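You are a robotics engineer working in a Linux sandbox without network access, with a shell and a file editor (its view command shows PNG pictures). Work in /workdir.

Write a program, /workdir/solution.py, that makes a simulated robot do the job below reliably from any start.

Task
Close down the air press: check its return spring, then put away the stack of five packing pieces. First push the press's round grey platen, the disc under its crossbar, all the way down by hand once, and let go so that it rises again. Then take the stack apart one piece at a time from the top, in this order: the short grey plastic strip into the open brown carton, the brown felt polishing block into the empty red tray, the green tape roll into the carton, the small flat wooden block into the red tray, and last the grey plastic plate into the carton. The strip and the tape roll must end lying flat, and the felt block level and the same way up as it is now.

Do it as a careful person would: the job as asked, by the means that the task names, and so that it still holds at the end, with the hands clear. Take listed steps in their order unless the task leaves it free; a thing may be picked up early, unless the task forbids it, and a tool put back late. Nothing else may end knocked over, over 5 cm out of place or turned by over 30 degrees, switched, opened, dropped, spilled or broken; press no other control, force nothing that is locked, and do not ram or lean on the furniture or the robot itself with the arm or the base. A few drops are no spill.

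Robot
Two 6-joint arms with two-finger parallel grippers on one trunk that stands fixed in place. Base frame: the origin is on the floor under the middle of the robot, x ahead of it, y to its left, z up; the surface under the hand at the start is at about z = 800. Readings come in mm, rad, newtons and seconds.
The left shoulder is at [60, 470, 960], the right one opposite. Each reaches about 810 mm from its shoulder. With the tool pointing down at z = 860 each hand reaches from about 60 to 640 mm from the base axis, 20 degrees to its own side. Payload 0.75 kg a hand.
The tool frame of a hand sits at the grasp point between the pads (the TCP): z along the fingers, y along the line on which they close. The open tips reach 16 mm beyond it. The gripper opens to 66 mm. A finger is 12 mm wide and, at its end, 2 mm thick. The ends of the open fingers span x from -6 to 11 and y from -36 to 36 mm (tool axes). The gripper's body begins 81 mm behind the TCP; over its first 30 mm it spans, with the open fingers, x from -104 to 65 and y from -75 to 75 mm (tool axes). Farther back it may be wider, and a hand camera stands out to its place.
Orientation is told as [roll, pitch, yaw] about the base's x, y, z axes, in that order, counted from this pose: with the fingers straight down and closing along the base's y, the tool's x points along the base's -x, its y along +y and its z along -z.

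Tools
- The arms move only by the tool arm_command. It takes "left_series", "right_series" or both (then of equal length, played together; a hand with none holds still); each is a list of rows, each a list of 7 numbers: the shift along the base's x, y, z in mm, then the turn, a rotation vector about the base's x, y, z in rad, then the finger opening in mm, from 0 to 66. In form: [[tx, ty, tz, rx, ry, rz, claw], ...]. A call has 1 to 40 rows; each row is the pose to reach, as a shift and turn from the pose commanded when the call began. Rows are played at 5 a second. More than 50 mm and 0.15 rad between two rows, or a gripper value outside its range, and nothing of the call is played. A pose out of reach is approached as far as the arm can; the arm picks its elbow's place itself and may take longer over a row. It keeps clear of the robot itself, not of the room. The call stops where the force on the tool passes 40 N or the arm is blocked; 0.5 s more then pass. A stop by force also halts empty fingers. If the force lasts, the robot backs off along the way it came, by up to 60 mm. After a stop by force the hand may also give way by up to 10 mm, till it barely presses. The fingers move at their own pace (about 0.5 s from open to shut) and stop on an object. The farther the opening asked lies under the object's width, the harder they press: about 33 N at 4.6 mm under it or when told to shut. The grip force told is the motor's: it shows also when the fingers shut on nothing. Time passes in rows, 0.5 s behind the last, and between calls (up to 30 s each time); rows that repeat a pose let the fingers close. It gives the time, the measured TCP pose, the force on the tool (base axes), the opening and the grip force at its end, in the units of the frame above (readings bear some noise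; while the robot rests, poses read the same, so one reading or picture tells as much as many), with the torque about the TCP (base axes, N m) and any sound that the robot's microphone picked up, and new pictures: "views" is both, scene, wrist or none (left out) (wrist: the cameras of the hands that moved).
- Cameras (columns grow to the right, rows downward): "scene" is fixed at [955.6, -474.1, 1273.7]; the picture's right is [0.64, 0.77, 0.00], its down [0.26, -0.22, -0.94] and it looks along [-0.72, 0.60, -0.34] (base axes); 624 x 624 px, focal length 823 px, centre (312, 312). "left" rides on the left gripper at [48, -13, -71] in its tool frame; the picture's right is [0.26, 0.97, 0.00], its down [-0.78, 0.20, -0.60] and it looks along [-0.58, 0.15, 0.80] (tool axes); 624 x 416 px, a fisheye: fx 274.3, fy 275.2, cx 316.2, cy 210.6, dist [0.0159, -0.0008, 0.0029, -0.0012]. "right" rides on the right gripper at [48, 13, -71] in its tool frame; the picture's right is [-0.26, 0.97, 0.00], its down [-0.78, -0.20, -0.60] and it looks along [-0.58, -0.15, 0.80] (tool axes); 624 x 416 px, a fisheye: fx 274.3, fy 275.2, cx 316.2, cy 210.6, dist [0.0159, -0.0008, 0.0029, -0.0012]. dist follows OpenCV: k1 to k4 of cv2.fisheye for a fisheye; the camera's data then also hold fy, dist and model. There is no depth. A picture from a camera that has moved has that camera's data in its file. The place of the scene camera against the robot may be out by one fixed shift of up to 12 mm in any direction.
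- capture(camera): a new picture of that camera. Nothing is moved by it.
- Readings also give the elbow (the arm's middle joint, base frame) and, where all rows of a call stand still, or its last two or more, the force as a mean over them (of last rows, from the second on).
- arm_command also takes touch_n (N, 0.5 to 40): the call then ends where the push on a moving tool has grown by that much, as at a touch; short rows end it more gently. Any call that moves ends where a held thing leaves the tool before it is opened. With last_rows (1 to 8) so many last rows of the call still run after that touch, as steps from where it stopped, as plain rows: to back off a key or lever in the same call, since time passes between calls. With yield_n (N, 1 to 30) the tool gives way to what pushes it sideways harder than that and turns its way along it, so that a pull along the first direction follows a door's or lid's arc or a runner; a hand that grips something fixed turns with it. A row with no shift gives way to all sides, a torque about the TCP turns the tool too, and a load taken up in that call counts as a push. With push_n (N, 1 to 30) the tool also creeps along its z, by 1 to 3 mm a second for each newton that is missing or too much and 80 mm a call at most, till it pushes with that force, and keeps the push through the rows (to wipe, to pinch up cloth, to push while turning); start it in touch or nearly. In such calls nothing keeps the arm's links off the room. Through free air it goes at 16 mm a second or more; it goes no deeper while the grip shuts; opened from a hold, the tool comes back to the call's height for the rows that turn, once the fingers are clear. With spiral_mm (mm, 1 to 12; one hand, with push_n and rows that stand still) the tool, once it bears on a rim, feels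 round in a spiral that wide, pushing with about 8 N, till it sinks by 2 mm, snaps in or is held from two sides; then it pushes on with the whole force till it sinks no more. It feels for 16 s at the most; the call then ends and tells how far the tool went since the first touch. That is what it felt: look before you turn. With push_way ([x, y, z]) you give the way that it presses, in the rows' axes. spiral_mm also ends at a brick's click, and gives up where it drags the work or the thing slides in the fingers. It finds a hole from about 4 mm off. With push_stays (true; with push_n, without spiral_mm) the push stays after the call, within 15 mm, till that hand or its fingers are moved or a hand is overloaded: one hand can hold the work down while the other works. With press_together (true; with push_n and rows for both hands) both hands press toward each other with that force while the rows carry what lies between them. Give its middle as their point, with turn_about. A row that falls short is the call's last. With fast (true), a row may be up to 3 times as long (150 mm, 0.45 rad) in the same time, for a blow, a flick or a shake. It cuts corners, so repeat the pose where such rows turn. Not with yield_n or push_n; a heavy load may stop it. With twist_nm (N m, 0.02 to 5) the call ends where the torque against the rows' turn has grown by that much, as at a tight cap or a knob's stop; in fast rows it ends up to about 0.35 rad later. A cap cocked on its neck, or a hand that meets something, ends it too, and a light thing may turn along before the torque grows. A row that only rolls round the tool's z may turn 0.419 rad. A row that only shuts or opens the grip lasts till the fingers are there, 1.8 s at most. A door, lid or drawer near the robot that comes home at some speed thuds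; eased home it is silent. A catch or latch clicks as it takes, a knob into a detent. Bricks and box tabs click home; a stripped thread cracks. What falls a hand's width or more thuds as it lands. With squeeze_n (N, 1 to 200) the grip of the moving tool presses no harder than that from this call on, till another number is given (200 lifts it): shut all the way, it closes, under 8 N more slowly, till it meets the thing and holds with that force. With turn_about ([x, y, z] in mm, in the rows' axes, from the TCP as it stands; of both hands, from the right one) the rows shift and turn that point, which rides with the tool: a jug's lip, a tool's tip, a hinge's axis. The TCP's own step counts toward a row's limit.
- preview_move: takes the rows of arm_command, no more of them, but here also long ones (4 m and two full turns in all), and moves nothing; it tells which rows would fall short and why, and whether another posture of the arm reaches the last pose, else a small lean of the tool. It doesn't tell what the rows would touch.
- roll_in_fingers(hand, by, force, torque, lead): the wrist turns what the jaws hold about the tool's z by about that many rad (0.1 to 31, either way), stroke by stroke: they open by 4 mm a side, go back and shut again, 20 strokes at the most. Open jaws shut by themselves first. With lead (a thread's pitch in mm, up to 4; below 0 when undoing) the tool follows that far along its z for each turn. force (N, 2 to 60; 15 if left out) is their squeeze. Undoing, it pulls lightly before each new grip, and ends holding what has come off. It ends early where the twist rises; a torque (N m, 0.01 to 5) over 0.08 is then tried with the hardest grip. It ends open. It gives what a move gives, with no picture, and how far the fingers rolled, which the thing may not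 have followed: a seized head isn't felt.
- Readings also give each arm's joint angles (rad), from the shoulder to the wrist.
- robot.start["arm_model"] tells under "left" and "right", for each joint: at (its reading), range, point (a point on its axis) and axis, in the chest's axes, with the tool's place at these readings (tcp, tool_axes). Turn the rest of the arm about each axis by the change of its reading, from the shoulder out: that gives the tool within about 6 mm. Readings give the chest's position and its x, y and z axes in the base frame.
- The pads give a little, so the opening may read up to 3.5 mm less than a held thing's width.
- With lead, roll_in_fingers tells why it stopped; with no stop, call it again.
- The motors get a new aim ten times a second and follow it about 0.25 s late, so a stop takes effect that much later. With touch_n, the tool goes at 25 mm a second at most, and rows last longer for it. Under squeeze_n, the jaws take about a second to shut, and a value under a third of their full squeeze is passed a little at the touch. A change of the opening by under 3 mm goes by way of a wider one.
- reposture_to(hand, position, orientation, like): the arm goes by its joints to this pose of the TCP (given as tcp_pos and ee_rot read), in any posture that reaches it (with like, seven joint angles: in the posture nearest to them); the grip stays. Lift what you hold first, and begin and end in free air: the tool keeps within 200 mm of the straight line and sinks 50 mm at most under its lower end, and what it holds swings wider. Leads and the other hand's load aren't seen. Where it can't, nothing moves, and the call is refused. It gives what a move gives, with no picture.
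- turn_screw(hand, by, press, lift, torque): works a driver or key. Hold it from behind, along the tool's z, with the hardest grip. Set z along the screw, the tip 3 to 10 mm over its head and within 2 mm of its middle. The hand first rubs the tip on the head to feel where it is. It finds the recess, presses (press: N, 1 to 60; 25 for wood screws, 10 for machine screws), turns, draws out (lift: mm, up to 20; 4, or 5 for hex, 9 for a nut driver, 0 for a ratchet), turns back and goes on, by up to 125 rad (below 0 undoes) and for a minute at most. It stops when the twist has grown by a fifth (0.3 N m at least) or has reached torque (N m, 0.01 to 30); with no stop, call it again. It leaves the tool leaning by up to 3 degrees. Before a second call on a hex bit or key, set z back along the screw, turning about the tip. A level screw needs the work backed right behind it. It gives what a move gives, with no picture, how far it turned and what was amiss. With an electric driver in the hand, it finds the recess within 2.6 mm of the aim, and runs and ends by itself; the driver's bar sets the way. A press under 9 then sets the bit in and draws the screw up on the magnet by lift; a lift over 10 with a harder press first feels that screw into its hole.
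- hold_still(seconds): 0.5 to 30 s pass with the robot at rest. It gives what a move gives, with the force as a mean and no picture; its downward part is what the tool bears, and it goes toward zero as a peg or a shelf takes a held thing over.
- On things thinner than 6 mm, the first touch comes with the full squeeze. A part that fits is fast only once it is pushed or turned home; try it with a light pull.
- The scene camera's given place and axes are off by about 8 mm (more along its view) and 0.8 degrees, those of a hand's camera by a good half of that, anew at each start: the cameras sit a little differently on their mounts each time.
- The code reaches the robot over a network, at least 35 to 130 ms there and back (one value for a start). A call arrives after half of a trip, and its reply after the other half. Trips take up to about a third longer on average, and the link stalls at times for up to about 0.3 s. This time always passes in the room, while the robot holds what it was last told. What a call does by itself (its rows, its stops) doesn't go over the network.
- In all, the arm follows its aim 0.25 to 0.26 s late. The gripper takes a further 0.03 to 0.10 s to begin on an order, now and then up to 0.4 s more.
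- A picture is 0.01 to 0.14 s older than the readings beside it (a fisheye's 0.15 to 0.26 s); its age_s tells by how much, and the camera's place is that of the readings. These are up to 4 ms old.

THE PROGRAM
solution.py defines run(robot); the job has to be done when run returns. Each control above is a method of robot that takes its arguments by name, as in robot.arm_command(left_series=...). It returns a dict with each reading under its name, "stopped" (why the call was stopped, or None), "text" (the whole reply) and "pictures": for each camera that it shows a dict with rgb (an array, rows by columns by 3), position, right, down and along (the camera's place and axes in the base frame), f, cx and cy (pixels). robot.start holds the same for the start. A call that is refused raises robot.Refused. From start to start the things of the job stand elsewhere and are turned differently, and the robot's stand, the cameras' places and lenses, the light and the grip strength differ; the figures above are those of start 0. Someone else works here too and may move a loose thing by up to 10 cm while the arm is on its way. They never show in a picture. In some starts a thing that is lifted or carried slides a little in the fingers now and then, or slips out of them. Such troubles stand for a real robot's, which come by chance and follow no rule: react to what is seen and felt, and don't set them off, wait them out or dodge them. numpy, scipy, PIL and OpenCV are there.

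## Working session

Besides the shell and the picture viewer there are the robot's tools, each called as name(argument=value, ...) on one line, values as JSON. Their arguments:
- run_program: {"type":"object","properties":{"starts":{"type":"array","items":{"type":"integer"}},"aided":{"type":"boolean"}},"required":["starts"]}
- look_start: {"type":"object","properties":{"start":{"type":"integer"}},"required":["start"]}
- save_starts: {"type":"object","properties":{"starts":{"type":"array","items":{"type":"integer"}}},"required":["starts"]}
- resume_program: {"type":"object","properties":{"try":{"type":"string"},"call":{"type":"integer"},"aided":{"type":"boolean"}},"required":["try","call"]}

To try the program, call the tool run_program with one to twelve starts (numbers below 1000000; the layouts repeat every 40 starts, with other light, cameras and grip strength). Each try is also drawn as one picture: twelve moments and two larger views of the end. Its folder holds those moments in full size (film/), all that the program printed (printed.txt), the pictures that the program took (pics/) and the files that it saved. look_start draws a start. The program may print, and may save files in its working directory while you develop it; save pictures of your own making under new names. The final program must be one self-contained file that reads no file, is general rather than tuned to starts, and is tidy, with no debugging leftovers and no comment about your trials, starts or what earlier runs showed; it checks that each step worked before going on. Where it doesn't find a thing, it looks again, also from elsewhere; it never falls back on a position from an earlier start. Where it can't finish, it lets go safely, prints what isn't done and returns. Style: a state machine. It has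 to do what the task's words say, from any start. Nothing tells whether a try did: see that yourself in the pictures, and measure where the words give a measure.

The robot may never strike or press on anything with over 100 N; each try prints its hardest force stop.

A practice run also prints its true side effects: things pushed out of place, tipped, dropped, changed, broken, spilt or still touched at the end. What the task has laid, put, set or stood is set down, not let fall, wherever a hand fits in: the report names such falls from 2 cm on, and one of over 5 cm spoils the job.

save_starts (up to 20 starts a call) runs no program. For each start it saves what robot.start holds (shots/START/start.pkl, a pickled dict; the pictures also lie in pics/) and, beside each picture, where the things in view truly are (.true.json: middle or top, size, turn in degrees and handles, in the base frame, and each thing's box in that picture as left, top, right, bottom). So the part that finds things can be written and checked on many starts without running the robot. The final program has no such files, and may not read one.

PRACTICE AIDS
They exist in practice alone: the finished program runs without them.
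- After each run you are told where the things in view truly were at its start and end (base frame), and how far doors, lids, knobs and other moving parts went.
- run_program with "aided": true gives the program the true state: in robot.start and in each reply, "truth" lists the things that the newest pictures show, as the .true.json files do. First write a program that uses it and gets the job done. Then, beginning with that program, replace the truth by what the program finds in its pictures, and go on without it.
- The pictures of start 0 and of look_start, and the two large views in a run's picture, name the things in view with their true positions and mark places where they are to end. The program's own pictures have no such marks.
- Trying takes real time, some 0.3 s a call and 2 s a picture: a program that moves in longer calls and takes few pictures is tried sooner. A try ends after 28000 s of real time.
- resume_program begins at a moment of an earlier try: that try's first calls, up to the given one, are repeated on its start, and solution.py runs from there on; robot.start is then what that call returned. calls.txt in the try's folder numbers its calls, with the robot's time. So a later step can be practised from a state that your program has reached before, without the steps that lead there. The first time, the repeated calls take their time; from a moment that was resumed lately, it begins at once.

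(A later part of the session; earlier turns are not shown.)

```bash
cd /workdir && ls && wc -l src/*.py && cat b.sh && cat src/a_geometry.py
```

```text
__pycache__
b.sh
notes.txt
pics
runs
shots
solution.py
src
start0
tmp
tools
  264 src/a_geometry.py
  201 src/b_arm.py
  450 src/c_vision.py
  305 src/d_plan.py
  284 src/e_job.py
   57 src/z_debug.py
 1561 total
#!/bin/sh
cd /workdir; cat src/[a-y]_*.py src/z_debug.py > solution.py; python -m py_compile solution.py
"""Close down the air press: push its platen down once, then put away the stack.

Lengths are in mm and angles in rad; a pose is a 4 x 4 matrix. One Kalman filter, fed with the
outlines that the hand cameras see, learns where the things are and how far each hand is off its
readings. The state machine at the end of the file (Job) acts on that estimate.
"""
import itertools
from contextlib import suppress
from functools import cache, partial, reduce

import cv2
import numpy as np
from numpy.linalg import inv, norm
from scipy.spatial import ConvexHull
from scipy.spatial.transform import Rotation

BENCH = 800.0       # height of the work surface
WIDE_OPEN = 66.0    # largest finger opening
TIP = np.array([4.3, 0.0, 16.3])    # middle of the fingertips, tool frame
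BAR_ANGLE = 0.681   # direction of the press's crossbar
PLATEN_RADIUS, PLATEN_TOP, PLATEN_STROKE = 32.5, 148.0, 70.0
HOSES = {"blue": [(-110, -20, 124), (-108, -100, 124), (-112, -125, 50)],       # in the press's frame
         "red": [(-14, 40, 278), (-20, 100, 262), (-21, 135, 230), (-21, 143, 60)]}
X, Y, Z = np.eye(3)
RANDOM = np.random.default_rng(0)


# ------------------------------------------------------------------ rigid motions

def frame(position=(0, 0, 0), rotation=np.eye(3)):
    """Pose, or array of poses, from positions and rotation matrices."""
    position = np.asarray(position, float)
    pose = np.zeros(np.broadcast_shapes(position.shape[:-1], rotation.shape[:-2]) + (4, 4))
    pose[..., :3, :3], pose[..., :3, 3], pose[..., 3, 3] = rotation, position, 1
    return pose


def turn(vector):
    """Rotation matrices of rotation vectors."""
    vector = np.array(vector, float)
    return Rotation.from_rotvec(vector.reshape(-1, 3)).as_matrix().reshape(vector.shape + (3,))


def about(axis, angle):
    return turn(np.multiply.outer(angle, axis))


def place(pose, points):
    """Points of a pose's own frame in the outer frame."""
    if np.ndim(points) == 1:
        return pose[..., :3, :3] @ points + pose[..., :3, 3]
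    return points @ pose[..., :3, :3].swapaxes(-1, -2) + pose[..., None, :3, 3]


def shifted(pose, shift):
    return frame(pose[..., :3, 3] + shift, pose[..., :3, :3])


def nudged(pose, twist):
    """The pose shifted by twist[:3] and turned about its own origin by twist[3:]."""
    return frame(pose[..., :3, 3] + twist[..., :3], turn(twist[..., 3:]) @ pose[..., :3, :3])


def twist_between(start, end):
    change = end[..., :3, :3] @ start[..., :3, :3].swapaxes(-1, -2)
    vector = Rotation.from_matrix(change.reshape(-1, 3, 3)).as_rotvec().reshape(change.shape[:-1])
    return np.concatenate([end[..., :3, 3] - start[..., :3, 3], vector], -1)


def heading(pose):
    return np.arctan2(pose[1, 0], pose[0, 0])


def unit(vector):
    return vector / (norm(vector, axis=-1, keepdims=True) + 1e-12)


def ramp(value, zero_at, one_at):
    return np.clip((value - zero_at) / (one_at - zero_at), 0, 1)


def grid(*axes):
    """Every combination of the given values, as one array per axis."""
    return [values.ravel() for values in np.meshgrid(*axes, indexing="ij")]


def circle(count):
    return np.arange(count) * 2 * np.pi / count


def evolve(guesses, score, mutate, scales, keep, brood):
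    """Random search that breeds from the best guesses at shrinking scales; gives the winner."""
    for scale in scales:
        best = guesses[np.argsort(-score(guesses, scale))[:keep]]
        guesses = np.concatenate([best, mutate(np.repeat(best, brood, 0), scale)])
    return guesses[np.argmax(score(guesses, scales[-1]))]


# ------------------------------------------------------------------ shapes

class Solid:
    """A convex body: its face planes and points spread along its edges."""

    def __init__(self, corners, colour=None, step=4.0, creased=False, skip=lambda point: False):
        self.corners, self.colour = np.array(corners, float), colour
        hull = ConvexHull(self.corners)
        self.planes = np.unique(hull.equations.round(6), axis=0)
        samples = []
        for face, neighbours in enumerate(hull.neighbors):
            for corner, other in enumerate(neighbours):
                first, second = hull.equations[[face, other], :3]
                if other < face or first @ second > 0.9999:
                    continue
                start, end = self.corners[np.delete(hull.simplices[face], corner)]
                count = max(1, round(norm(end - start) / step))
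                span = unit(np.cross(first, second)) * norm(end - start) / count
                samples += [(start + (end - start) * (i + 0.5) / count, span, first, second)
                            for i in range(count)]
        samples = [sample for sample in samples if not skip(sample[0])]
        self.points, self.spans, self.first, self.second = np.array(samples).swapaxes(0, 1)
        self.creases = creased & ((self.first * self.second).sum(1) < 0.5)

    def distance(self, points):
        """A lower bound of the distance of points from the body, negative inside."""
        return reduce(np.maximum, (points @ plane[:3] + plane[3] for plane in self.planes))

    def entry(self, eye, rays):
        """After how many times its length each ray from the eye enters the body (inf: never)."""
        slope = rays @ self.planes[:, :3].T
        crossing = -(eye @ self.planes[:, :3].T + self.planes[:, 3]) / np.where(slope == 0, 1e-12, slope)
        enter = np.where(slope < 0, crossing, 0).max(-1)
        return np.where(enter < np.where(slope >= 0, crossing, np.inf).min(-1), enter, np.inf)


def cuboid(xs, ys, zs):
    return np.array(list(itertools.product(xs, ys, zs)), float)


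def slab(length, width, *heights):
    return cuboid((-length / 2, length / 2), (-width / 2, width / 2), heights)


def drum(diameter, *heights, sides=36):
    angle, height = grid(circle(sides), heights)
    return np.c_[diameter / 2 * np.cos(angle), diameter / 2 * np.sin(angle), height]


def hose(radius, *course):
    """Corners of the straight pieces that stand for a hose."""
    knot = slab(2 * radius, 2 * radius, -radius, radius)
    return [np.vstack([knot + start, knot + end]) for start, end in itertools.pairwise(course)]


def finger(side, opening, back):
    """Corners of a finger from its tip to the tool's z = back; it tapers evenly."""
    length = TIP[2] - back
    root = cuboid((-0.8 - 0.353 * length, 9.4 + 0.201 * length), (0.088 * length, 0.455 * length), [back])
    corners = np.vstack([cuboid((-0.8, 9.4), (0, 0.4), [TIP[2]]), root])
    return (corners + Y * opening / 2) * (1, side, 1)


@cache
def hand_solids(arm_side, opening):
    """The two fingers, their carriages, the rail, the motor, the two cameras and the wrist."""
    parts = [finger(side, opening, -56) for side in (-1, 1)]
    parts += [(cuboid((-20, 16), (4, 27), (-80, -56)) + Y * opening / 2) * (1, side, 1) for side in (-1, 1)]
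    parts += [np.vstack([cuboid((-24, 14), (-75, 75), (-99, -81)), cuboid((-12, 5), (-72, 72), [-73])]),
              cuboid((-36, 15), (-20, 20), (-165, -99)),
              slab(15, 17, -7.5, 7.5) @ about(Y, 0.63) + (53.5, -14.5 * arm_side, -78.5),
              cuboid((-22, 55), (-22, 22), (-12, 12)) @ about(Y, -0.44) + (-87, 0, -115),
              cuboid((-30, 30), (-30, 30), (-220, -140))]
    return [Solid(corners, step=100) for corners in parts]


class Thing:
    """Something to be found: the solids that show in pictures, and those that are in the way."""

    def __init__(self, name, looks, body=None, masks=(), plainness=0.55):
        self.name, self.looks, self.body = name, looks, looks if body is None else body
        self.masks = masks      # solids of its own that can hide its outline
        self.plainness = plainness      # share of its outline that a search must find
        self.colour = looks[0].colour
        self.corners = np.vstack([solid.corners for solid in looks])
        self.size = np.ptp(self.corners, axis=0)
        self.grips = [(side * axis, np.zeros(3), width) for axis, width in zip((X, Y, Z), self.size)
                      for side in (-1, 1) if width < WIDE_OPEN - 5]     # closing axis, middle, width
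        self.rests = about(X, [0.0])    # the ways in which it can lie
        self.pose = None        # in the base frame, or in the tool frame of the holder
        self.holder = None
        self.slots = None       # its place in the filter's state

    def top(self):
        return place(self.pose, self.corners)[:, 2].max()

    def bottom(self):
        return place(self.pose, self.corners)[:, 2].min()

    def holds(self, other):
        """Whether the middle of another thing lies inside this one's box."""
        return (abs(place(inv(self.pose), other.pose[:3, 3])) < self.size / 2).all()


def make_block(name, length, width, height, colour):
    return Thing(name, [Solid(slab(length, width, -height / 2, height / 2), colour)])


def make_felt_block():
    sole = Solid(slab(60, 40, -16, -10), "pale")
    back = Solid(np.vstack([slab(59, 39, -10, 12.5), slab(57, 37, 15), slab(52, 32, 16)]), "brown")
    block = Thing("felt block", [back, sole], [Solid(slab(60, 40, -16, 16), "brown")], [sole, back])
    block.rests = np.concatenate([about(X, circle(4)), about(Y, circle(4)[1::2])])
    return block


def make_tape_roll():
    roll = Thing("tape roll", [Solid(drum(62, -9.5, 9.5), "green")],
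                 [Solid(drum(62.5, -9.5, 9.5, sides=18), "green")])
    roll.grips = [(side * axis, 25 * spoke, width) for spoke in drum(2, 0, sides=24)
                  for axis, width in ((spoke, 12), (Z, 19)) for side in (-1, 1)]
    return roll


def make_stack(pieces):
    """The pieces, top one first, as one thing, and the height of each one's middle in it."""
    thickness = np.array([piece.size[2] for piece in pieces])
    heights = thickness.sum() / 2 - np.cumsum(thickness) + thickness / 2
    looks = [Solid(solid.corners + height * Z, solid.colour, 8)
             for piece, height in zip(pieces, heights) for solid in piece.looks]
    looks.sort(key=lambda solid: solid.colour in ("grey", "pale"))      # a telling colour first
    return Thing("stack", looks, masks=looks), heights


def make_container(name, length, width, height, colour):
    half, wall = height / 2, 2.5
    shell = np.vstack([slab(length - 1.8, width - 1.8, -half), slab(length - 0.5, width - 0.5, half)])
    walls = [slab(wall, width, -half, half) + side * X * (length - wall) / 2 for side in (-1, 1)]
    walls += [slab(length, wall, -half, half) + side * Y * (width - wall) / 2 for side in (-1, 1)]
    floor = Solid(slab(length, width, -half, wall - half), colour, step=200)
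    shell = Solid(shell, colour, 5, skip=lambda point: point[2] < 0 and abs(point[:2]).min() < 44)  # labels
    return Thing(name, [shell], [Solid(corners, colour, 6) for corners in walls] + [floor], plainness=0.75)


def make_fingers(opening):
    return Thing("fingers", [Solid(finger(side, opening, -32), "dark", 2, skip=lambda point: point[2] < -31)
                             for side in (-1, 1)])


def make_platen():
    return Thing("platen", [Solid(drum(2 * PLATEN_RADIUS, PLATEN_TOP - 14, PLATEN_TOP), None, creased=True)])


def make_press():
    """The press, about the point of the bench under its ram; its x points away from the operator."""
    bar = Solid(slab(227, 19, 152, 170.5) @ about(Z, BAR_ANGLE).T, None, 6)
    cylinder = Solid(drum(23, 170, 280, sides=16), None, 6)
    pipe = Solid(drum(9.3, 5, 130, sides=12) + (-110.8, 16.4, 0), None, 8)
    parts = [slab(28, 28, 0, 152) + side * np.array([81, 65, 0]) for side in (-1, 1)]
    parts += [slab(14, 14, 170, 178) + (-81, -65, 0), drum(26, 170, 297, sides=6)]
    parts += hose(6, (-111, 16, 0), (-111, 16, 130))
    parts += hose(5, (-111, 16, 124), *HOSES["blue"]) + hose(5, (0, 0, 278), *HOSES["red"])
    parts += [cuboid((-35, 90), (-160, 45), (0, 60)), cuboid((-165, -35), (-210, 31), (0, 55)),
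              cuboid((-146, -15), (225, 450), (0, 48)), cuboid((-142, 60), (-300, -210), (0, 90)),
              cuboid((-190, -130), (-310, -255), (0, 700))]
    return Thing("press", [bar, cylinder, pipe], [bar] + [Solid(corners, step=8) for corners in parts], [bar], 0.68)
```

```bash
cd /workdir && cat src/b_arm.py
```

```text
# ------------------------------------------------------------------ arms

class Setback(Exception):
    """A step did not work out."""


class Blocked(Setback):
    """A move was stopped before its end."""


class Arm:
    """One arm: its kinematics, its learnt errors and moves that make up for joint friction."""

    JOINTS = [0, 1, 3, 4, 5, 6]     # the readings that belong to real joints
    SAG = np.array([0, 14, 8, 0, 0, 0]) * 1e-3          # mean lag of a joint behind its aim
    STICTION = np.array([2, 17, 9, 3, 3, 1]) * 1e-3     # added lag against the way it moves
    STIFFNESS = np.array([100, 180, 215, 45, 60, 18]) * 1e3     # N mm per rad
    OFFSET, PLAY, BASE, HAND, MOUNT = (slice(i, i + 6) for i in range(0, 30, 6))
    ERROR_SIGMA = np.array([0.02, 0.02, 0.02, 0.04, 0.04, 0.04,
                            0.0012, 0.0015, 0.0015, 0.003, 0.003, 0.003,
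                            6, 6, 6, 0.007, 0.007, 0.007,
                            1, 1, 1, 0.008, 0.008, 0.008,
                            4, 4, 4, 0.009, 0.009, 0.009])

    def __init__(self, robot, name):
        self.robot, self.name = robot, name
        model = robot.start["arm_model"][name]
        points = np.array(model["point"])[self.JOINTS]
        self.limits = np.array(model["range"])[self.JOINTS]
        self.shoulder = points[1] + robot.start["chest position"]
        self.side = np.sign(self.shoulder[1])
        self.signs = np.where([1, 0, 0, 1, 0, 1], np.sign(model["axis"][0][2]), 1)
        self.upper, self.fore = norm(points[2] - points[1]), norm(points[4] - points[2])
        self.hand = norm(model["tcp"] - points[4])
        self.crook = np.arccos(unit(points[4] - points[2]) @ unit(points[2] - points[1]))
        self.crook = model["at"][3] - self.crook    # elbow reading at which the arm is straight
        self.errors, self.slots = np.zeros(30), None
        self.read(robot.start)
        self.stiction, self.load, self.leanings = self.STICTION, 0, 0
        self.aim, self.claw = self.joints - self.lag(self.joints, 0), WIDE_OPEN
        self.calibrated = False
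        picture = robot.start["pictures"][name]
        axes = Rotation.from_matrix(np.c_[picture["right"], picture["down"], picture["along"]])
        self.mount = inv(self.forward(self.joints)) @ frame(picture["position"], axes.as_matrix())
        self.lens = Lens(picture)
        self.last_look = self.joints

    def read(self, reply):
        self.joints = np.array(reply[self.name + "_joint angles"])[self.JOINTS]
        self.opening = reply[self.name + "_grip_width"]
        self.force = np.array(reply[self.name + "_ft_force"])
        self.thud = "thud" in str(reply.get("heard"))

    def solids(self, opening):
        return hand_solids(self.side, round(opening))

    def forward(self, joints):
        """Tool pose of an ideal arm at these joint angles."""
        waist, shoulder, elbow, swivel, pitch, roll = np.moveaxis(joints * self.signs, -1, 0)
        upper = about(Z, waist) @ about(Y, shoulder + self.crook)
        fore = about(Z, waist) @ about(Y, shoulder + elbow)
        tool = fore @ about(Z, swivel) @ about(Y, pitch) @ about(Z, roll)
        return frame(self.shoulder + (self.upper * upper + self.fore * fore + self.hand * tool) @ Z, tool)

    def reach(self, joints):
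        """From the shoulder to the wrist."""
        return place(self.forward(joints), -self.hand * Z) - self.shoulder

    def base(self, errors):
        return nudged(frame(self.shoulder), errors[..., self.BASE]) @ frame(-self.shoulder)

    def tool(self, joints=None, errors=None):
        """Where the tool truly is at these readings, as far as the arm's errors are known."""
        joints = self.joints if joints is None else joints
        errors = self.errors if errors is None else errors
        ideal = self.forward(joints + errors[..., self.OFFSET] + errors[..., self.PLAY])
        return self.base(errors) @ ideal @ nudged(frame(), errors[..., self.HAND])

    def solve(self, pose, reserve=6):
        """Readings that bring the tool to a pose, or a reserve short of full reach; and the reach to spare."""
        ideal = inv(self.base(self.errors)) @ pose @ inv(nudged(frame(), self.errors[self.HAND]))
        x, y, z = np.moveaxis(place(ideal, -self.hand * Z) - self.shoulder, -1, 0)
        spare = self.upper + self.fore - 1 - np.sqrt(x * x + y * y + z * z)
        stretch = self.upper + self.fore - 1 - np.clip(spare, reserve, 500)
        bend = np.arccos((stretch ** 2 - self.upper ** 2 - self.fore ** 2) / (2 * self.upper * self.fore))
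        lean = np.arctan2(np.hypot(x, y), z) - np.arctan2(np.sin(bend), self.upper / self.fore + np.cos(bend))
        waist = np.arctan2(y, x)
        wrist = (about(Z, waist) @ about(Y, lean + bend)).swapaxes(-1, -2) @ ideal[..., :3, :3]
        joints = np.stack([waist, lean - self.crook, bend + self.crook,
                           np.arctan2(wrist[..., 1, 2], wrist[..., 0, 2]),
                           np.arccos(np.clip(wrist[..., 2, 2], -1, 1)),
                           np.arctan2(wrist[..., 2, 1], -wrist[..., 2, 0])], -1)
        joints = joints * self.signs - self.errors[self.OFFSET] - self.errors[self.PLAY]
        room = np.minimum(joints - self.limits[:, 0], self.limits[:, 1] - joints).min(-1)
        room = np.minimum(room, joints[..., 4] - 0.2)
        return joints, np.minimum(spare, 300 * (room - 0.04))

    def play(self, aims, claw=None, rest=1, **options):
        """Send joint aims as rows of arm_command."""
        claw = self.claw if claw is None else float(np.clip(claw, 0, WIDE_OPEN))
        steps = [self.aim]
        for aim in aims:
            gap = twist_between(self.forward(steps[-1]), self.forward(aim))
            count = int(max(norm(gap[:3]) / 45, norm(gap[3:]) / 0.14)) + 1
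            steps += list(np.linspace(steps[-1], aim, count + 1)[1:])
        claws = list(np.linspace(self.claw, claw, len(steps))[1:]) + [claw] * rest
        steps = steps[1:] + steps[-1:] * rest
        for first in range(0, len(steps), 40):
            part = slice(first, first + 40)
            rows = np.c_[twist_between(self.forward(self.aim), self.forward(np.array(steps[part]))), claws[part]]
            reply = self.robot.arm_command(**{self.name + "_series": rows.tolist()}, **options)
            self.read(reply)
            self.aim, self.claw = steps[part][-1], claws[part][-1]
            if reply["stopped"]:
                self.aim, self.load, self.leanings = self.joints, 0, 0
                raise Blocked(reply["stopped"])
            if "out of reach" in reply["text"]:
                self.aim = self.joints
                raise Blocked("the hand falls short of its aim")
        return reply

    def lag(self, joints, way):
        """How far the joints rest off their aims after moving a given way (-1 to 1 for each)."""
        load = np.ones(6)
        load[1] = norm(self.reach(joints)[:2]) / 500
        return load * self.SAG - way * (0.4 + 0.6 * load) * self.stiction

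    def follow(self, path, claw=None, retries=2):
        """Move along a path of readings, each aim led by the lag; the miss teaches the friction."""
        start, middle = self.joints, self.lag(self.joints, 0)
        way = way_before = np.clip((start - self.aim - middle) / (self.lag(start, 1) - middle), -1, 1)
        self.aim, self.leanings = start - self.lag(start, way), 0
        aims, anchor = [], start
        for joints in path:
            moving = abs(joints - anchor) > 0.0015
            way, anchor = np.where(moving, np.sign(joints - anchor), way), np.where(moving, joints, anchor)
            if not aims:
                aims.append(0.3 * self.aim + 0.7 * (start - self.lag(start, way)))
            aims.append(joints - self.lag(joints, way))
        try:
            self.play(aims, claw)
        except Blocked as stop:     # near full reach, friction alone can trip the force stop
            if not retries or self.joints[2] - self.crook > 0.9:
                raise
            return self.follow(path[np.argmin(norm(path - self.joints, axis=1)):], claw, retries - 1)
        miss = self.joints - path[-1]
        overshoot = np.clip(miss * (way - way_before) / 2, -self.STICTION, self.STICTION)
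        self.stiction = np.clip(self.stiction - 0.15 * overshoot, 0.3 * self.STICTION, 2 * self.STICTION)
        self.aim = self.aim + 0.6 * (abs(self.joints - start) > 0.003) * miss

    def strain(self, joints, point, force):
        """How far a force on a point of the tool holds the joints off their aims."""
        work = place(self.forward(joints + 1e-5 * np.eye(7, 6, -1)), point) @ force
        return (work[1:] - work[0]) / 1e-5 / self.STIFFNESS

    def lean(self, path, point, loads):
        """Move along a path of readings while a point of the tool bears the given upward forces."""
        def aim(joints, way, load, drag):
            return (joints - self.lag(joints, way * (1, 0, 0, 1, 1, 1)) - self.strain(joints, point, load * Z)
                    - self.strain(joints, -self.hand * Z, drag))

        self.leanings += 1      # the force read tells the aims of shoulder and elbow, on average
        felt = aim(self.joints, np.zeros(6), self.load, self.force - self.load * Z)
        self.aim = self.aim + (felt - self.aim) * (0, 1, 1, 0, 0, 0) / min(self.leanings, 3)
        steps = np.diff([self.joints, *path], axis=0) / 0.002
        drags = np.outer(6 * (steps[:, 1] + steps[:, 2]).clip(-1, 1) - 2, Z)    # their friction
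        self.play([aim(*row) for row in zip(path, steps.clip(-1, 1), loads, drags)])
        self.load = loads[-1]

    def path_to(self, pose, step, joints=None):
        """Readings that take the tool along a straight line while the wrist joints turn evenly."""
        joints = self.joints if joints is None else joints
        start, end = self.tool(joints), self.solve(pose)[0]
        count = int(max(norm(pose[:3, 3] - start[:3, 3]), 250 * abs(end - joints).max()) / step) + 1
        share = np.linspace(0, 1, count + 1)[1:, None]
        share = (share + 0.5 - 0.5 * np.cos(np.pi * share)) / 2
        turning = self.tool(joints + share * (end - joints))
        path = self.solve(frame(start[:3, 3] + share * (pose - start)[:3, 3], turning[:, :3, :3]))[0]
        path = np.unwrap(np.vstack([joints, path]), axis=0)[1:]
        return np.clip(path, self.limits[:, 0] + 0.03, self.limits[:, 1] - 0.03)

    def move(self, pose, step=25.0, within=None):
        """Go to a pose at about `step` mm a row; with `within`, correct till it is that near."""
        self.follow(self.path_to(pose, step))
        for _ in range(5 if within else 0):
            if norm(place(self.tool(), TIP) - place(pose, TIP)) < within:
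                break
            self.follow(self.path_to(pose, step))

    def grip(self, opening, rows=1):
        try:
            self.play([self.aim] * rows, opening, rest=2)
        except Blocked:     # the hand bears on something: ease it first
            self.move(shifted(self.tool(), 2 * Z))
            self.play([self.aim] * rows, opening, rest=2)

    def photograph(self):
        reply = self.play([self.aim], views="wrist")
        return View(self, reply["pictures"][self.name]["rgb"])
```

```bash
cd /workdir && cat src/c_vision.py
```

```text
# ------------------------------------------------------------------ pictures

class Lens:
    """A hand camera's fisheye model."""

    def __init__(self, picture):
        self.focal = np.array([picture["f"], picture["fy"]])
        self.centre = np.array([picture["cx"], picture["cy"]])
        self.warp = np.r_[np.array(picture["dist"])[::-1], 1]
        self.cast = None    # the camera's colour cast, once it has been measured
        rows, columns = picture["rgb"].shape[:2]
        self.cells = np.stack(np.meshgrid(np.arange(0.5, columns, 2), np.arange(0.5, rows, 2)), -1)
        offset = (self.cells - self.centre) / self.focal
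        angles = np.linspace(0, 1.5, 300)
        angle = np.interp(norm(offset, axis=-1), angles * np.polyval(self.warp, angles ** 2), angles)
        self.rays = np.dstack([unit(offset) * np.sin(angle)[..., None], np.cos(angle)])
        self.blind = angle > 1.08
        self.blind[[0, -1]] = True

    def pixels(self, points):
        radius = np.hypot(points[..., 0], points[..., 1]) + 1e-9
        angle = np.minimum(np.arctan2(radius, points[..., 2]), 1.6)
        scale = angle * np.polyval(self.warp, angle ** 2) / radius
        return self.centre + self.focal * points[..., :2] * scale[..., None]

    def depth(self, solids, pose):
        """Half-size picture of the distance to solids whose pose in the camera's frame is given."""
        depth = np.full(self.blind.shape, 1e4, np.float32)
        for solid in solids:
            towards = unit(place(pose, solid.corners))
            axis = unit(towards.mean(0))
            spread = (towards @ axis).min()
            near = self.rays @ axis >= (spread if spread > 0 else -1)
            entry = solid.entry(inv(pose)[:3, 3], self.rays[near] @ pose[:3, :3])
            depth[near] = np.minimum(depth[near], entry)
        return depth


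def lookup(image, pixels):
    column, row = np.moveaxis(np.rint(pixels).astype(int), -1, 0)
    return image[row.clip(0, image.shape[0] - 1), column.clip(0, image.shape[1] - 1)]


class View:
    """One picture of a hand camera, sorted into colours, with the readings that go with it."""

    def __init__(self, arm, rgb):
        self.arm, self.lens, self.rgb = arm, arm.lens, rgb
        self.joints, self.opening = arm.joints, arm.opening
        image = cv2.GaussianBlur(rgb.astype(np.float32), (0, 0), 0.7)
        chroma = np.log(image[..., ::2] + 8) - np.log(image[..., 1:2] + 8)
        if self.lens.cast is None:
            lit, cast = chroma[(image.min(2) > 70) & (image.max(2) < 235)], np.zeros(2, np.float32)
            for radius in (0.2, 0.12, 0.08, 0.05):
                cast = np.vstack([cast, lit[norm(lit - cast, axis=1) < radius]]).mean(0)
            self.lens.cast = cast
        warm, cold = np.moveaxis(chroma - self.lens.cast, -1, 0)
        hue, saturation, light = np.degrees(np.arctan2(cold, warm)), np.hypot(warm, cold), image.mean(2)
        self.colours = {
            "red": ramp(abs(hue + 3), 28, 18) * ramp(saturation, 0.15, 0.33),
            "brown": ramp(abs(hue + 54), 26, 16) * ramp(saturation, 0.1, 0.25),
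            "green": ramp(abs(hue + 140), 40, 25) * ramp(saturation, 0.15, 0.35),
            "blue": ramp(abs(hue - 105), 35, 22) * ramp(saturation, 0.2, 0.4),
            "grey": ramp(saturation, 0.3, 0.2) * ramp(light, 160, 130) * ramp(cold + 0.6 * warm, 0.01, 0.06),
            "pale": ramp(saturation, 0.35, 0.25) * ramp(light, 50, 80),
            "dark": ramp(image.max(2), 80, 50)}
        image[..., ::2] /= np.exp(self.lens.cast)
        self.shades = np.dstack([image.mean(2), 2 * (image[..., ::2] - image[..., 1:2])])
        self.cover = {}     # for each thing: depth of all else, and where that has the thing's colour

    def outline(self, thing, solid, poses):
        """The solid's visible outline for each of the poses (camera frame).

        Gives, per outline point: the pose's index, the point on the solid, its pixel, the outward
        direction in the picture and the length in pixels that it stands for.
        """
        eyes = -np.einsum("hji,hj->hi", poses[:, :3, :3], poses[:, :3, 3])
        first, second = (eyes @ side.T > (side * solid.points).sum(1) for side in (solid.first, solid.second))
        which, sample = np.nonzero((first != second) | (first & solid.creases))
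        points, rotations = solid.points[sample], poses[which, :3, :3]
        seen = np.einsum("nij,nj->ni", rotations, points) + poses[which, :3, 3]
        pixels = self.lens.pixels(seen)
        along = self.lens.pixels(seen + np.einsum("nij,nj->ni", rotations, solid.spans[sample])) - pixels
        outward = unit(along)[:, ::-1] * (-1, 1) * np.where(first[which, sample], 1, -1)[:, None]
        free = norm(seen, axis=1) < lookup(self.cover[thing][0], pixels / 2 - 0.25)
        for mask in thing.masks:
            if mask is not solid:
                free &= mask.entry(eyes[which], points - eyes[which]) > 0.995
        return which[free], points[free], pixels[free], outward[free], norm(along[free], axis=1)

    def evidence(self, thing, poses, reach=2.5):
        """For each pose: how many pixels of outline the picture bears out, and how many should show."""
        borne, shown = np.zeros((2, len(poses)))
        for solid in thing.looks:
            which, _, pixels, outward, length = self.outline(thing, solid, poses)
            inner, outer = pixels - reach * outward, pixels + reach * outward
            inside, outside = lookup(self.shades, inner), lookup(self.shades, outer)
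            proof = ramp(norm(inside - outside, axis=1) / (20 + inside[:, 0]), 0.06, 0.25)
            if solid.colour:
                colour = self.colours[solid.colour]
                alike = lookup(self.cover[thing][1], outer / 2 - 0.25)
                change = np.maximum(1 - lookup(colour, outer), 0.7 * np.maximum(alike, proof))
                proof = lookup(colour, inner) * change * (0.6 + 0.4 * proof)
            borne += np.bincount(which, proof * length, len(poses))
            shown += np.bincount(which, length, len(poses))
        return borne, shown

    def edges(self, thing, pose, reach):
        """Outline points, the edge pixels found within reach of them, their normals and weights."""
        found = []
        offsets = np.arange(-reach - 3, reach + 3.1, 0.5)
        for solid in thing.looks:
            _, points, pixels, outward, length = self.outline(thing, solid, pose[None])
            if not len(points):
                continue
            lines = (pixels[:, None] + offsets[:, None] * outward[:, None]).astype(np.float32)
            shades = cv2.remap(self.shades, lines, None, cv2.INTER_CUBIC, borderMode=cv2.BORDER_REPLICATE)
            slope = norm(shades[:, 6:-4] - shades[:, 4:-6], axis=2)
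            before, here, after = slope[:, :-2], slope[:, 1:-1], slope[:, 2:]
            merit = ((here >= before) & (here > after) & (here > 3.5)) * np.minimum(here, 25)
            merit *= np.exp(-0.5 * (offsets[6:-6] / reach) ** 2)
            if solid.colour:
                colour = cv2.remap(self.colours[solid.colour], lines, None, cv2.INTER_LINEAR)
                merit *= np.maximum(colour[:, 1:-11] - colour[:, 11:-1] - 0.3, 0)
            keep = np.flatnonzero(merit.max(1) > 0)
            peak = keep, merit[keep].argmax(1)
            shift = offsets[6:-6][peak[1]] + (before - after)[peak] / (before - 2 * here + after)[peak] / 4
            found.append((points[keep], pixels[keep] + shift[:, None] * outward[keep], outward[keep],
                          np.minimum(length[keep] / 6, 1)))
        return [np.concatenate(column) for column in zip(*found)]


# ------------------------------------------------------------------ the estimate

SLIDE = np.array([1, 1, 0, 0, 0, 0])        # ways in which a thing can be off, per mm: shifted,
FLAT = np.array([1, 1, 0, 0, 0, 0.02])      # turned as well,
FREE = np.array([1, 1, 1, 0.03, 0.03, 0.03])    # or anyhow
SEATED = 0.15 * FREE                        # how well a thing lies on what is under it
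SLIP = np.array([2, 0.3, 2, 0.015, 0.06, 0.015])    # how a piece can shift in the fingers
FOUND = SEATED + (10, 10, 0, 0, 0, 0.08)    # how well a search places a thing
MISS_COST = 0.4     # a pose scores its pixels of outline that are borne out, less this share of all


class World:
    """Kalman filter over the errors of both arms and the poses of all things."""

    GOOD_MATCH = 0.55   # share of its outline that must be borne out for a thing to count as seen
    IN_VIEW = 60        # pixels of outline that must show for a picture to tell anything

    def __init__(self, arms, things):
        self.arms, self.things = arms, things
        sigma = []
        for member in arms + things:
            own = Arm.ERROR_SIGMA if member in arms else FREE
            member.slots = np.arange(len(own)) + len(sigma)
            sigma += list(own)
        self.cov = np.diag(np.square(sigma))

    def known(self):
        return [thing for thing in self.things if thing.pose is not None]

    def standing(self):
        return [thing for thing in self.known() if not thing.holder]

    def put(self, thing, pose, sigma, holder=None):
        """Start a thing's estimate afresh."""
        thing.pose, thing.holder = pose, holder
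        self.fade(thing.slots, 0, sigma)

    def fade(self, slots, share, sigma):
        self.cov[slots] *= share
        self.cov[:, slots] *= share
        self.cov[slots, slots] += (1 - share ** 2) * sigma ** 2

    def doubt(self, thing, sigma):
        self.cov[thing.slots, thing.slots] += sigma ** 2

    def to_camera(self, view, held=False, errors=None):
        """Transform into a view's camera frame from the base frame or, if held, the tool frame."""
        arm = view.arm
        errors = arm.errors if errors is None else errors
        mount = nudged(arm.mount, errors[..., Arm.MOUNT])
        return inv(mount if held else arm.tool(view.joints, errors) @ mount)

    def linearise(self, view, thing, change=0.0):
        """A thing's pose in the camera's frame after a change of the state, and its derivative."""
        count, step = len(self.cov), 1e-5
        changes = change + step * np.eye(count + 1, count, -1)
        pose = thing.pose if thing.slots is None else nudged(thing.pose, changes[:, thing.slots])
        poses = self.to_camera(view, thing.holder, view.arm.errors + changes[:, view.arm.slots]) @ pose
        return poses[0], twist_between(poses[0], poses[1:]).T / step

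    def find_cover(self, view, things):
        """Work out for each of the things what else is expected in the picture."""
        fingers = view.lens.depth(view.arm.solids(view.opening)[:2], self.to_camera(view, held=True))
        fingers = cv2.erode(np.where(view.lens.blind, 0, fingers), np.ones((5, 5)))
        depths = {other: view.lens.depth(other.body, self.to_camera(view, other.holder) @ other.pose)
                  for other in self.known() if other.holder in (None, view.arm)}
        for thing in things:
            nearest, alike = np.full_like(fingers, 1e4), np.zeros_like(fingers)
            for other, depth in depths.items():
                if other is not thing:
                    alike[depth < nearest] = other.colour == thing.colour
                    nearest = np.minimum(nearest, depth)
            nearest = np.minimum(1.01 * nearest + 1, cv2.erode(nearest, np.ones((3, 3))) + 12)
            own = np.where(view.lens.blind, 0, 1e4) if thing.name == "fingers" else fingers
            view.cover[thing] = np.minimum(nearest, own), alike

    def track(self, view, thing):
        """The pose in the camera's frame that fits best among those that the estimate allows."""
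        pose, slope = self.linearise(view, thing)
        spread = np.linalg.cholesky(slope @ self.cov @ slope.T + 1e-10 * np.eye(6))
        guesses = np.vstack([np.zeros(6), 1.3 * RANDOM.normal(size=(1200, 6))])
        blur = view.lens.pixels(nudged(pose, guesses @ spread.T)[:, :3, 3]).std(0).max()

        def score(tries, scale):
            poses = nudged(pose, tries @ spread.T)
            borne, shown = view.evidence(thing, poses, np.clip(blur * scale, 2, 7))
            return borne - MISS_COST * shown - 2 * (tries ** 2).sum(1)

        scales = [scale for scale in 0.5 * 0.65 ** np.arange(8) if scale > min(0.3, 0.5 / blur)]
        best = evolve(guesses[:int(100 + 50 * blur)], score,
                      lambda tries, scale: tries + scale * RANDOM.normal(size=tries.shape), scales, 12, 16)
        return nudged(pose, spread @ best)

    def verdict(self, view, thing, pose):
        """True if the picture shows the thing at that pose, False if not, None if it can't tell."""
        borne, shown = np.ravel(view.evidence(thing, pose[None]))
        return None if shown < self.IN_VIEW else bool(borne > self.GOOD_MATCH * shown)

    def fit(self, view, poses):
        """The change of the state, and its covariance, that lays the outlines on the edges."""
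        prior, change = inv(self.cov), np.zeros(len(self.cov))
        information = prior
        for reach, outliers in ((4, (50, 8, 2)), (3, (1.5, 1)), (2, (0.7, 0.7))):
            edges = {thing: view.edges(thing, pose, reach) for thing, pose in poses.items()}
            poses = dict(poses)
            for outlier in outliers:
                information, pull = prior.copy(), prior @ change
                for thing in filter(edges.get, edges):
                    points, pixels, normals, weights = edges[thing]
                    poses[thing], slope = self.linearise(view, thing, change)
                    near = nudged(poses[thing], 1e-5 * np.eye(7, 6, -1))
                    miss = ((view.lens.pixels(place(near, points)) - pixels) * normals).sum(-1)
                    rows = (miss[1:] - miss[0]).T / 1e-5
                    weighted = rows.T * weights / (1 + (miss[0] / outlier) ** 2)
                    information += slope.T @ (weighted @ rows) @ slope
                    pull += slope.T @ (weighted @ miss[0])
                change = change - np.linalg.solve(information, pull)
        return change, inv(information)

    def observe(self, view, things=None):
        """Take in a picture. Gives the verdict on each known thing."""
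        arm = view.arm
        memory = 0.9 * np.exp(-2 * norm(view.joints - arm.last_look))
        self.fade(arm.slots[Arm.PLAY], memory, Arm.ERROR_SIGMA[Arm.PLAY])
        arm.errors[Arm.PLAY] *= memory
        arm.last_look = view.joints
        things = things or [thing for thing in self.known() if thing.holder in (None, arm)]
        self.find_cover(view, things)
        poses = {thing: self.track(view, thing) for thing in things
                 if self.verdict(view, thing, self.to_camera(view, thing.holder) @ thing.pose) is not None}
        verdicts = {thing: self.verdict(view, thing, pose) for thing, pose in poses.items()}
        change, cov = self.fit(view, {thing: poses[thing] for thing in poses if verdicts[thing]})
        self.cov = (cov + cov.T) / 2
        for member in self.arms:
            member.errors = member.errors + change[member.slots]
        for thing in self.known():
            thing.pose = nudged(thing.pose, change[thing.slots])
        return verdicts

    def align_camera(self, views):
        """Learn how a camera sits on its hand from the open fingers, dark in all of the pictures."""
        view = View(views[0].arm, np.max([view.rgb for view in views], axis=0))
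        fingers = make_fingers(view.opening)
        fingers.pose, fingers.holder = frame(), view.arm
        return self.observe(view, [fingers]).get(fingers) and self.observe(view, [fingers]).get(fingers)

    def spots(self, view, thing, heights):
        """Points at the given heights that lie behind random pixels of the thing's colour."""
        odds = cv2.blur(view.colours[thing.colour], (5, 5))[::2, ::2] ** 4
        odds = odds * (view.cover[thing][0] > 120) * (1.02 - view.cover[thing][1])
        camera = inv(self.to_camera(view))
        rays = view.lens.rays.reshape(-1, 3) @ camera[:3, :3].T
        odds = (odds.ravel().astype(float) + 1e-9) * (rays[:, 2] < -0.25)
        rays = rays[RANDOM.choice(len(rays), len(heights), p=odds / odds.sum())]
        return camera[:3, 3] + rays * ((heights - camera[2, 3]) / rays[:, 2])[:, None]

    def press_guesses(self, views):
        """The places along the bench's far side that lay the press's hoses on thin coloured lines."""
        poses = frame(np.stack(grid(np.arange(450, 900, 5), np.arange(-450, 450, 5), [BENCH]), 1))
        misses = np.zeros(len(poses))
        for view, (colour, course) in itertools.product(views, HOSES.items()):
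            lines = cv2.morphologyEx(view.colours[colour], cv2.MORPH_TOPHAT, np.ones((9, 9)))
            gaps = cv2.distanceTransform(np.uint8(lines < 0.5), cv2.DIST_L2, 3)
            points = np.linspace(course[:-1], course[1:], 4, endpoint=False).reshape(-1, 3)
            misses += lookup(gaps, view.lens.pixels(place(self.to_camera(view) @ poses, points))).clip(max=10).sum(1)
        return poses[np.argsort(misses)[:50]]

    def resting_guesses(self, views, thing, levels=(BENCH,)):
        """Poses behind pixels of the thing's colour in which it rests at one of the levels."""
        guesses = []
        for view in views:
            count = 3000 // len(views)
            rests = thing.rests[RANDOM.integers(len(thing.rests), size=count)]
            spots = self.spots(view, thing, RANDOM.choice(levels, count) + abs(rests[:, 2]) @ thing.size / 2)
            guesses.append(frame(spots, about(Z, RANDOM.uniform(0, 2 * np.pi, count)) @ rests))
        guesses = np.concatenate(guesses)
        distances = np.min([norm(guesses[:, :3, 3] - arm.shoulder, axis=1) for arm in self.arms], axis=0)
        return guesses[distances <= max(680, distances.min())]

    def tally(self, views, thing, poses, reach=4):
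        """The evidence of several pictures together."""
        return sum(np.array(view.evidence(thing, self.to_camera(view, thing.holder) @ poses, reach)) for view in views)

    def score(self, views, thing, poses, reach=2.5):
        return (1, -MISS_COST) @ self.tally(views, thing, poses, reach)

    def shows(self, views, thing, pose):
        """Whether the pictures together show the thing at this pose."""
        self.prepare(views, thing)
        borne, shown = self.tally(views, thing, pose[None])[:, 0]
        return borne > max(thing.plainness * shown, 3 * self.IN_VIEW)

    def search(self, views, thing, guesses, freedom=FLAT):
        """The pose near any of the guesses that the pictures together bear out best."""
        def mutate(poses, scale):
            return nudged(poses, scale * freedom * RANDOM.normal(size=(len(poses), 6)))

        return evolve(guesses, lambda poses, scale: self.score(views, thing, poses, np.clip(scale, 2, 7)),
                      mutate, (8, 6, 5, 4, 3, 2, 1.5, 1, 0.7), 40, 10)

    def prepare(self, views, thing):
        for view in views:
            self.find_cover(view, [thing])

    def best_fit(self, views, things, openings):
        """Take in the pictures after each of several opening steps, and keep the best outcome.

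        If none shows any of the things, the estimate stays as it was. Tells whether one did.
        """
        def save():
            return self.cov.copy(), [arm.errors.copy() for arm in self.arms], [thing.pose for thing in self.things]

        def restore(cov, errors, poses):
            self.cov = cov.copy()
            for arm, values in zip(self.arms, errors):
                arm.errors = values.copy()
            for thing, pose in zip(self.things, poses):
                thing.pose = pose

        def clearness(view):
            self.find_cover(view, things)
            return sum(self.tally([view], thing, thing.pose[None])[1, 0] for thing in things)

        outcomes = [(0, save())]
        for opening in openings:
            restore(*outcomes[0][1])
            opening()
            for view in sorted(views, key=clearness, reverse=True):
                self.observe(view, things)
            scores = [self.score(views, thing, thing.pose[None])[0] for thing in things
                      if self.shows(views, thing, thing.pose)]
            outcomes.append((sum(scores), save()))
        score, state = max(outcomes, key=lambda outcome: outcome[0])
        restore(*state)
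        return score > 0

    def calibrate(self, views, things):
        """Learn an arm's errors from its pictures of known things."""
        things = [thing for thing in things if thing.pose is not None]
        return bool(things) and self.best_fit(views, things, [partial(self.observe, view, things) for view in views[:3]])

    def find_container(self, views, container):
        """Each picture is searched by itself, as they may not agree before the arm is calibrated."""
        def sight(view):
            self.find_cover(view, [container])
            pose = self.search([view], container, self.resting_guesses([view], container), FREE * (1, 1, 1, 0.2, 0.2, 1))
            self.put(container, frame((*pose[:2, 3], BENCH + container.size[2] / 2), about(Z, heading(pose))), FOUND + 20 * SLIDE)
            self.observe(view, [container])

        self.best_fit(views, [container], [partial(sight, view) for view in views[-5:]])

    def find_press(self, views, press):
        self.prepare(views, press)
        pose = self.search(views, press, self.press_guesses(views), SLIDE / 2)
        self.best_fit(views, [press], [partial(self.put, press, pose, SEATED + FLAT + 15 * SLIDE)])

    def find_stack(self, views, pieces):
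        """Look for these pieces lying on one another, the first on top."""
        stack, heights = make_stack(pieces)
        self.prepare(views, stack)
        pose = self.search(views, stack, self.resting_guesses(views, stack))
        found = self.shows(views, stack, pose)
        for piece, height in zip(pieces, heights):
            self.put(piece, shifted(pose, height * Z), SEATED + 2 * FLAT)
        if found and self.shows(views, pieces[0], pieces[0].pose):
            return True
        self.forget(*pieces)
        return False

    def find_piece(self, views, piece, levels):
        """Look for a piece that rests at one of the levels or leans on something."""
        self.prepare(views, piece)
        guesses = self.resting_guesses(views, piece, levels)
        resting = self.search(views, piece, guesses)
        guesses[::3] = resting
        leaning = self.search(views, piece, nudged(guesses, 10 * FREE * RANDOM.normal(size=(len(guesses), 6))), FREE)
        is_resting = (1.15, -1) @ self.score(views, piece, np.array([resting, leaning])) > 0
        pose, sigma = (resting, FOUND + FREE / 2) if is_resting else (leaning, 4 * FREE)
        self.best_fit(views, [piece], [partial(self.put, piece, pose, sigma)])

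    @staticmethod
    def forget(*things):
        for thing in things:
            thing.pose = thing.holder = None

    def has_moved(self, view, thing):
        """Check whether a thing was pushed or has slipped; if so, follow it and all that went with it."""
        spread, freedom, sigma, group = 4 * SLIP, SLIP / 2, 2 * SLIP, [thing]
        if not thing.holder:
            spread, freedom, sigma = 45 * SLIDE + 15 * FLAT, FLAT, FOUND
            group = [other for other in self.standing() if norm((other.pose - thing.pose)[:2, 3]) < 60]
        self.find_cover(view, group)
        camera = self.to_camera(view, thing.holder)
        here = inv(camera) @ self.track(view, thing)
        borne, shown = self.tally([view], thing, here[None], 2.5)[:, 0]
        if borne > max(0.85 * shown, self.IN_VIEW):
            return False
        there = self.search([view], thing, nudged(thing.pose, spread * RANDOM.normal(size=(4000, 6))), freedom)
        old, new = self.score([view], thing, np.array([here, there]))
        if new < old + 0.15 * shown + 25 or not self.verdict(view, thing, camera @ there):
            return False
        motion = there @ inv(thing.pose)
        for other in group:
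            old, new = self.score([view], other, np.array([other.pose, motion @ other.pose]), 4)
            if new >= old or other is thing:
                self.put(other, motion @ other.pose, sigma, thing.holder)
        return True

    def platen_is_down(self, view, press):
        """Whether a picture shows the platen at the bottom of its travel rather than at the top."""
        platen = make_platen()
        self.find_cover(view, [platen])
        offsets = 2 * RANDOM.normal(size=(500, 3))
        up, down = (self.score([view], platen, shifted(press.pose, offsets - depth * Z)).max()
                    for depth in (0, PLATEN_STROKE))
        return down > up
```

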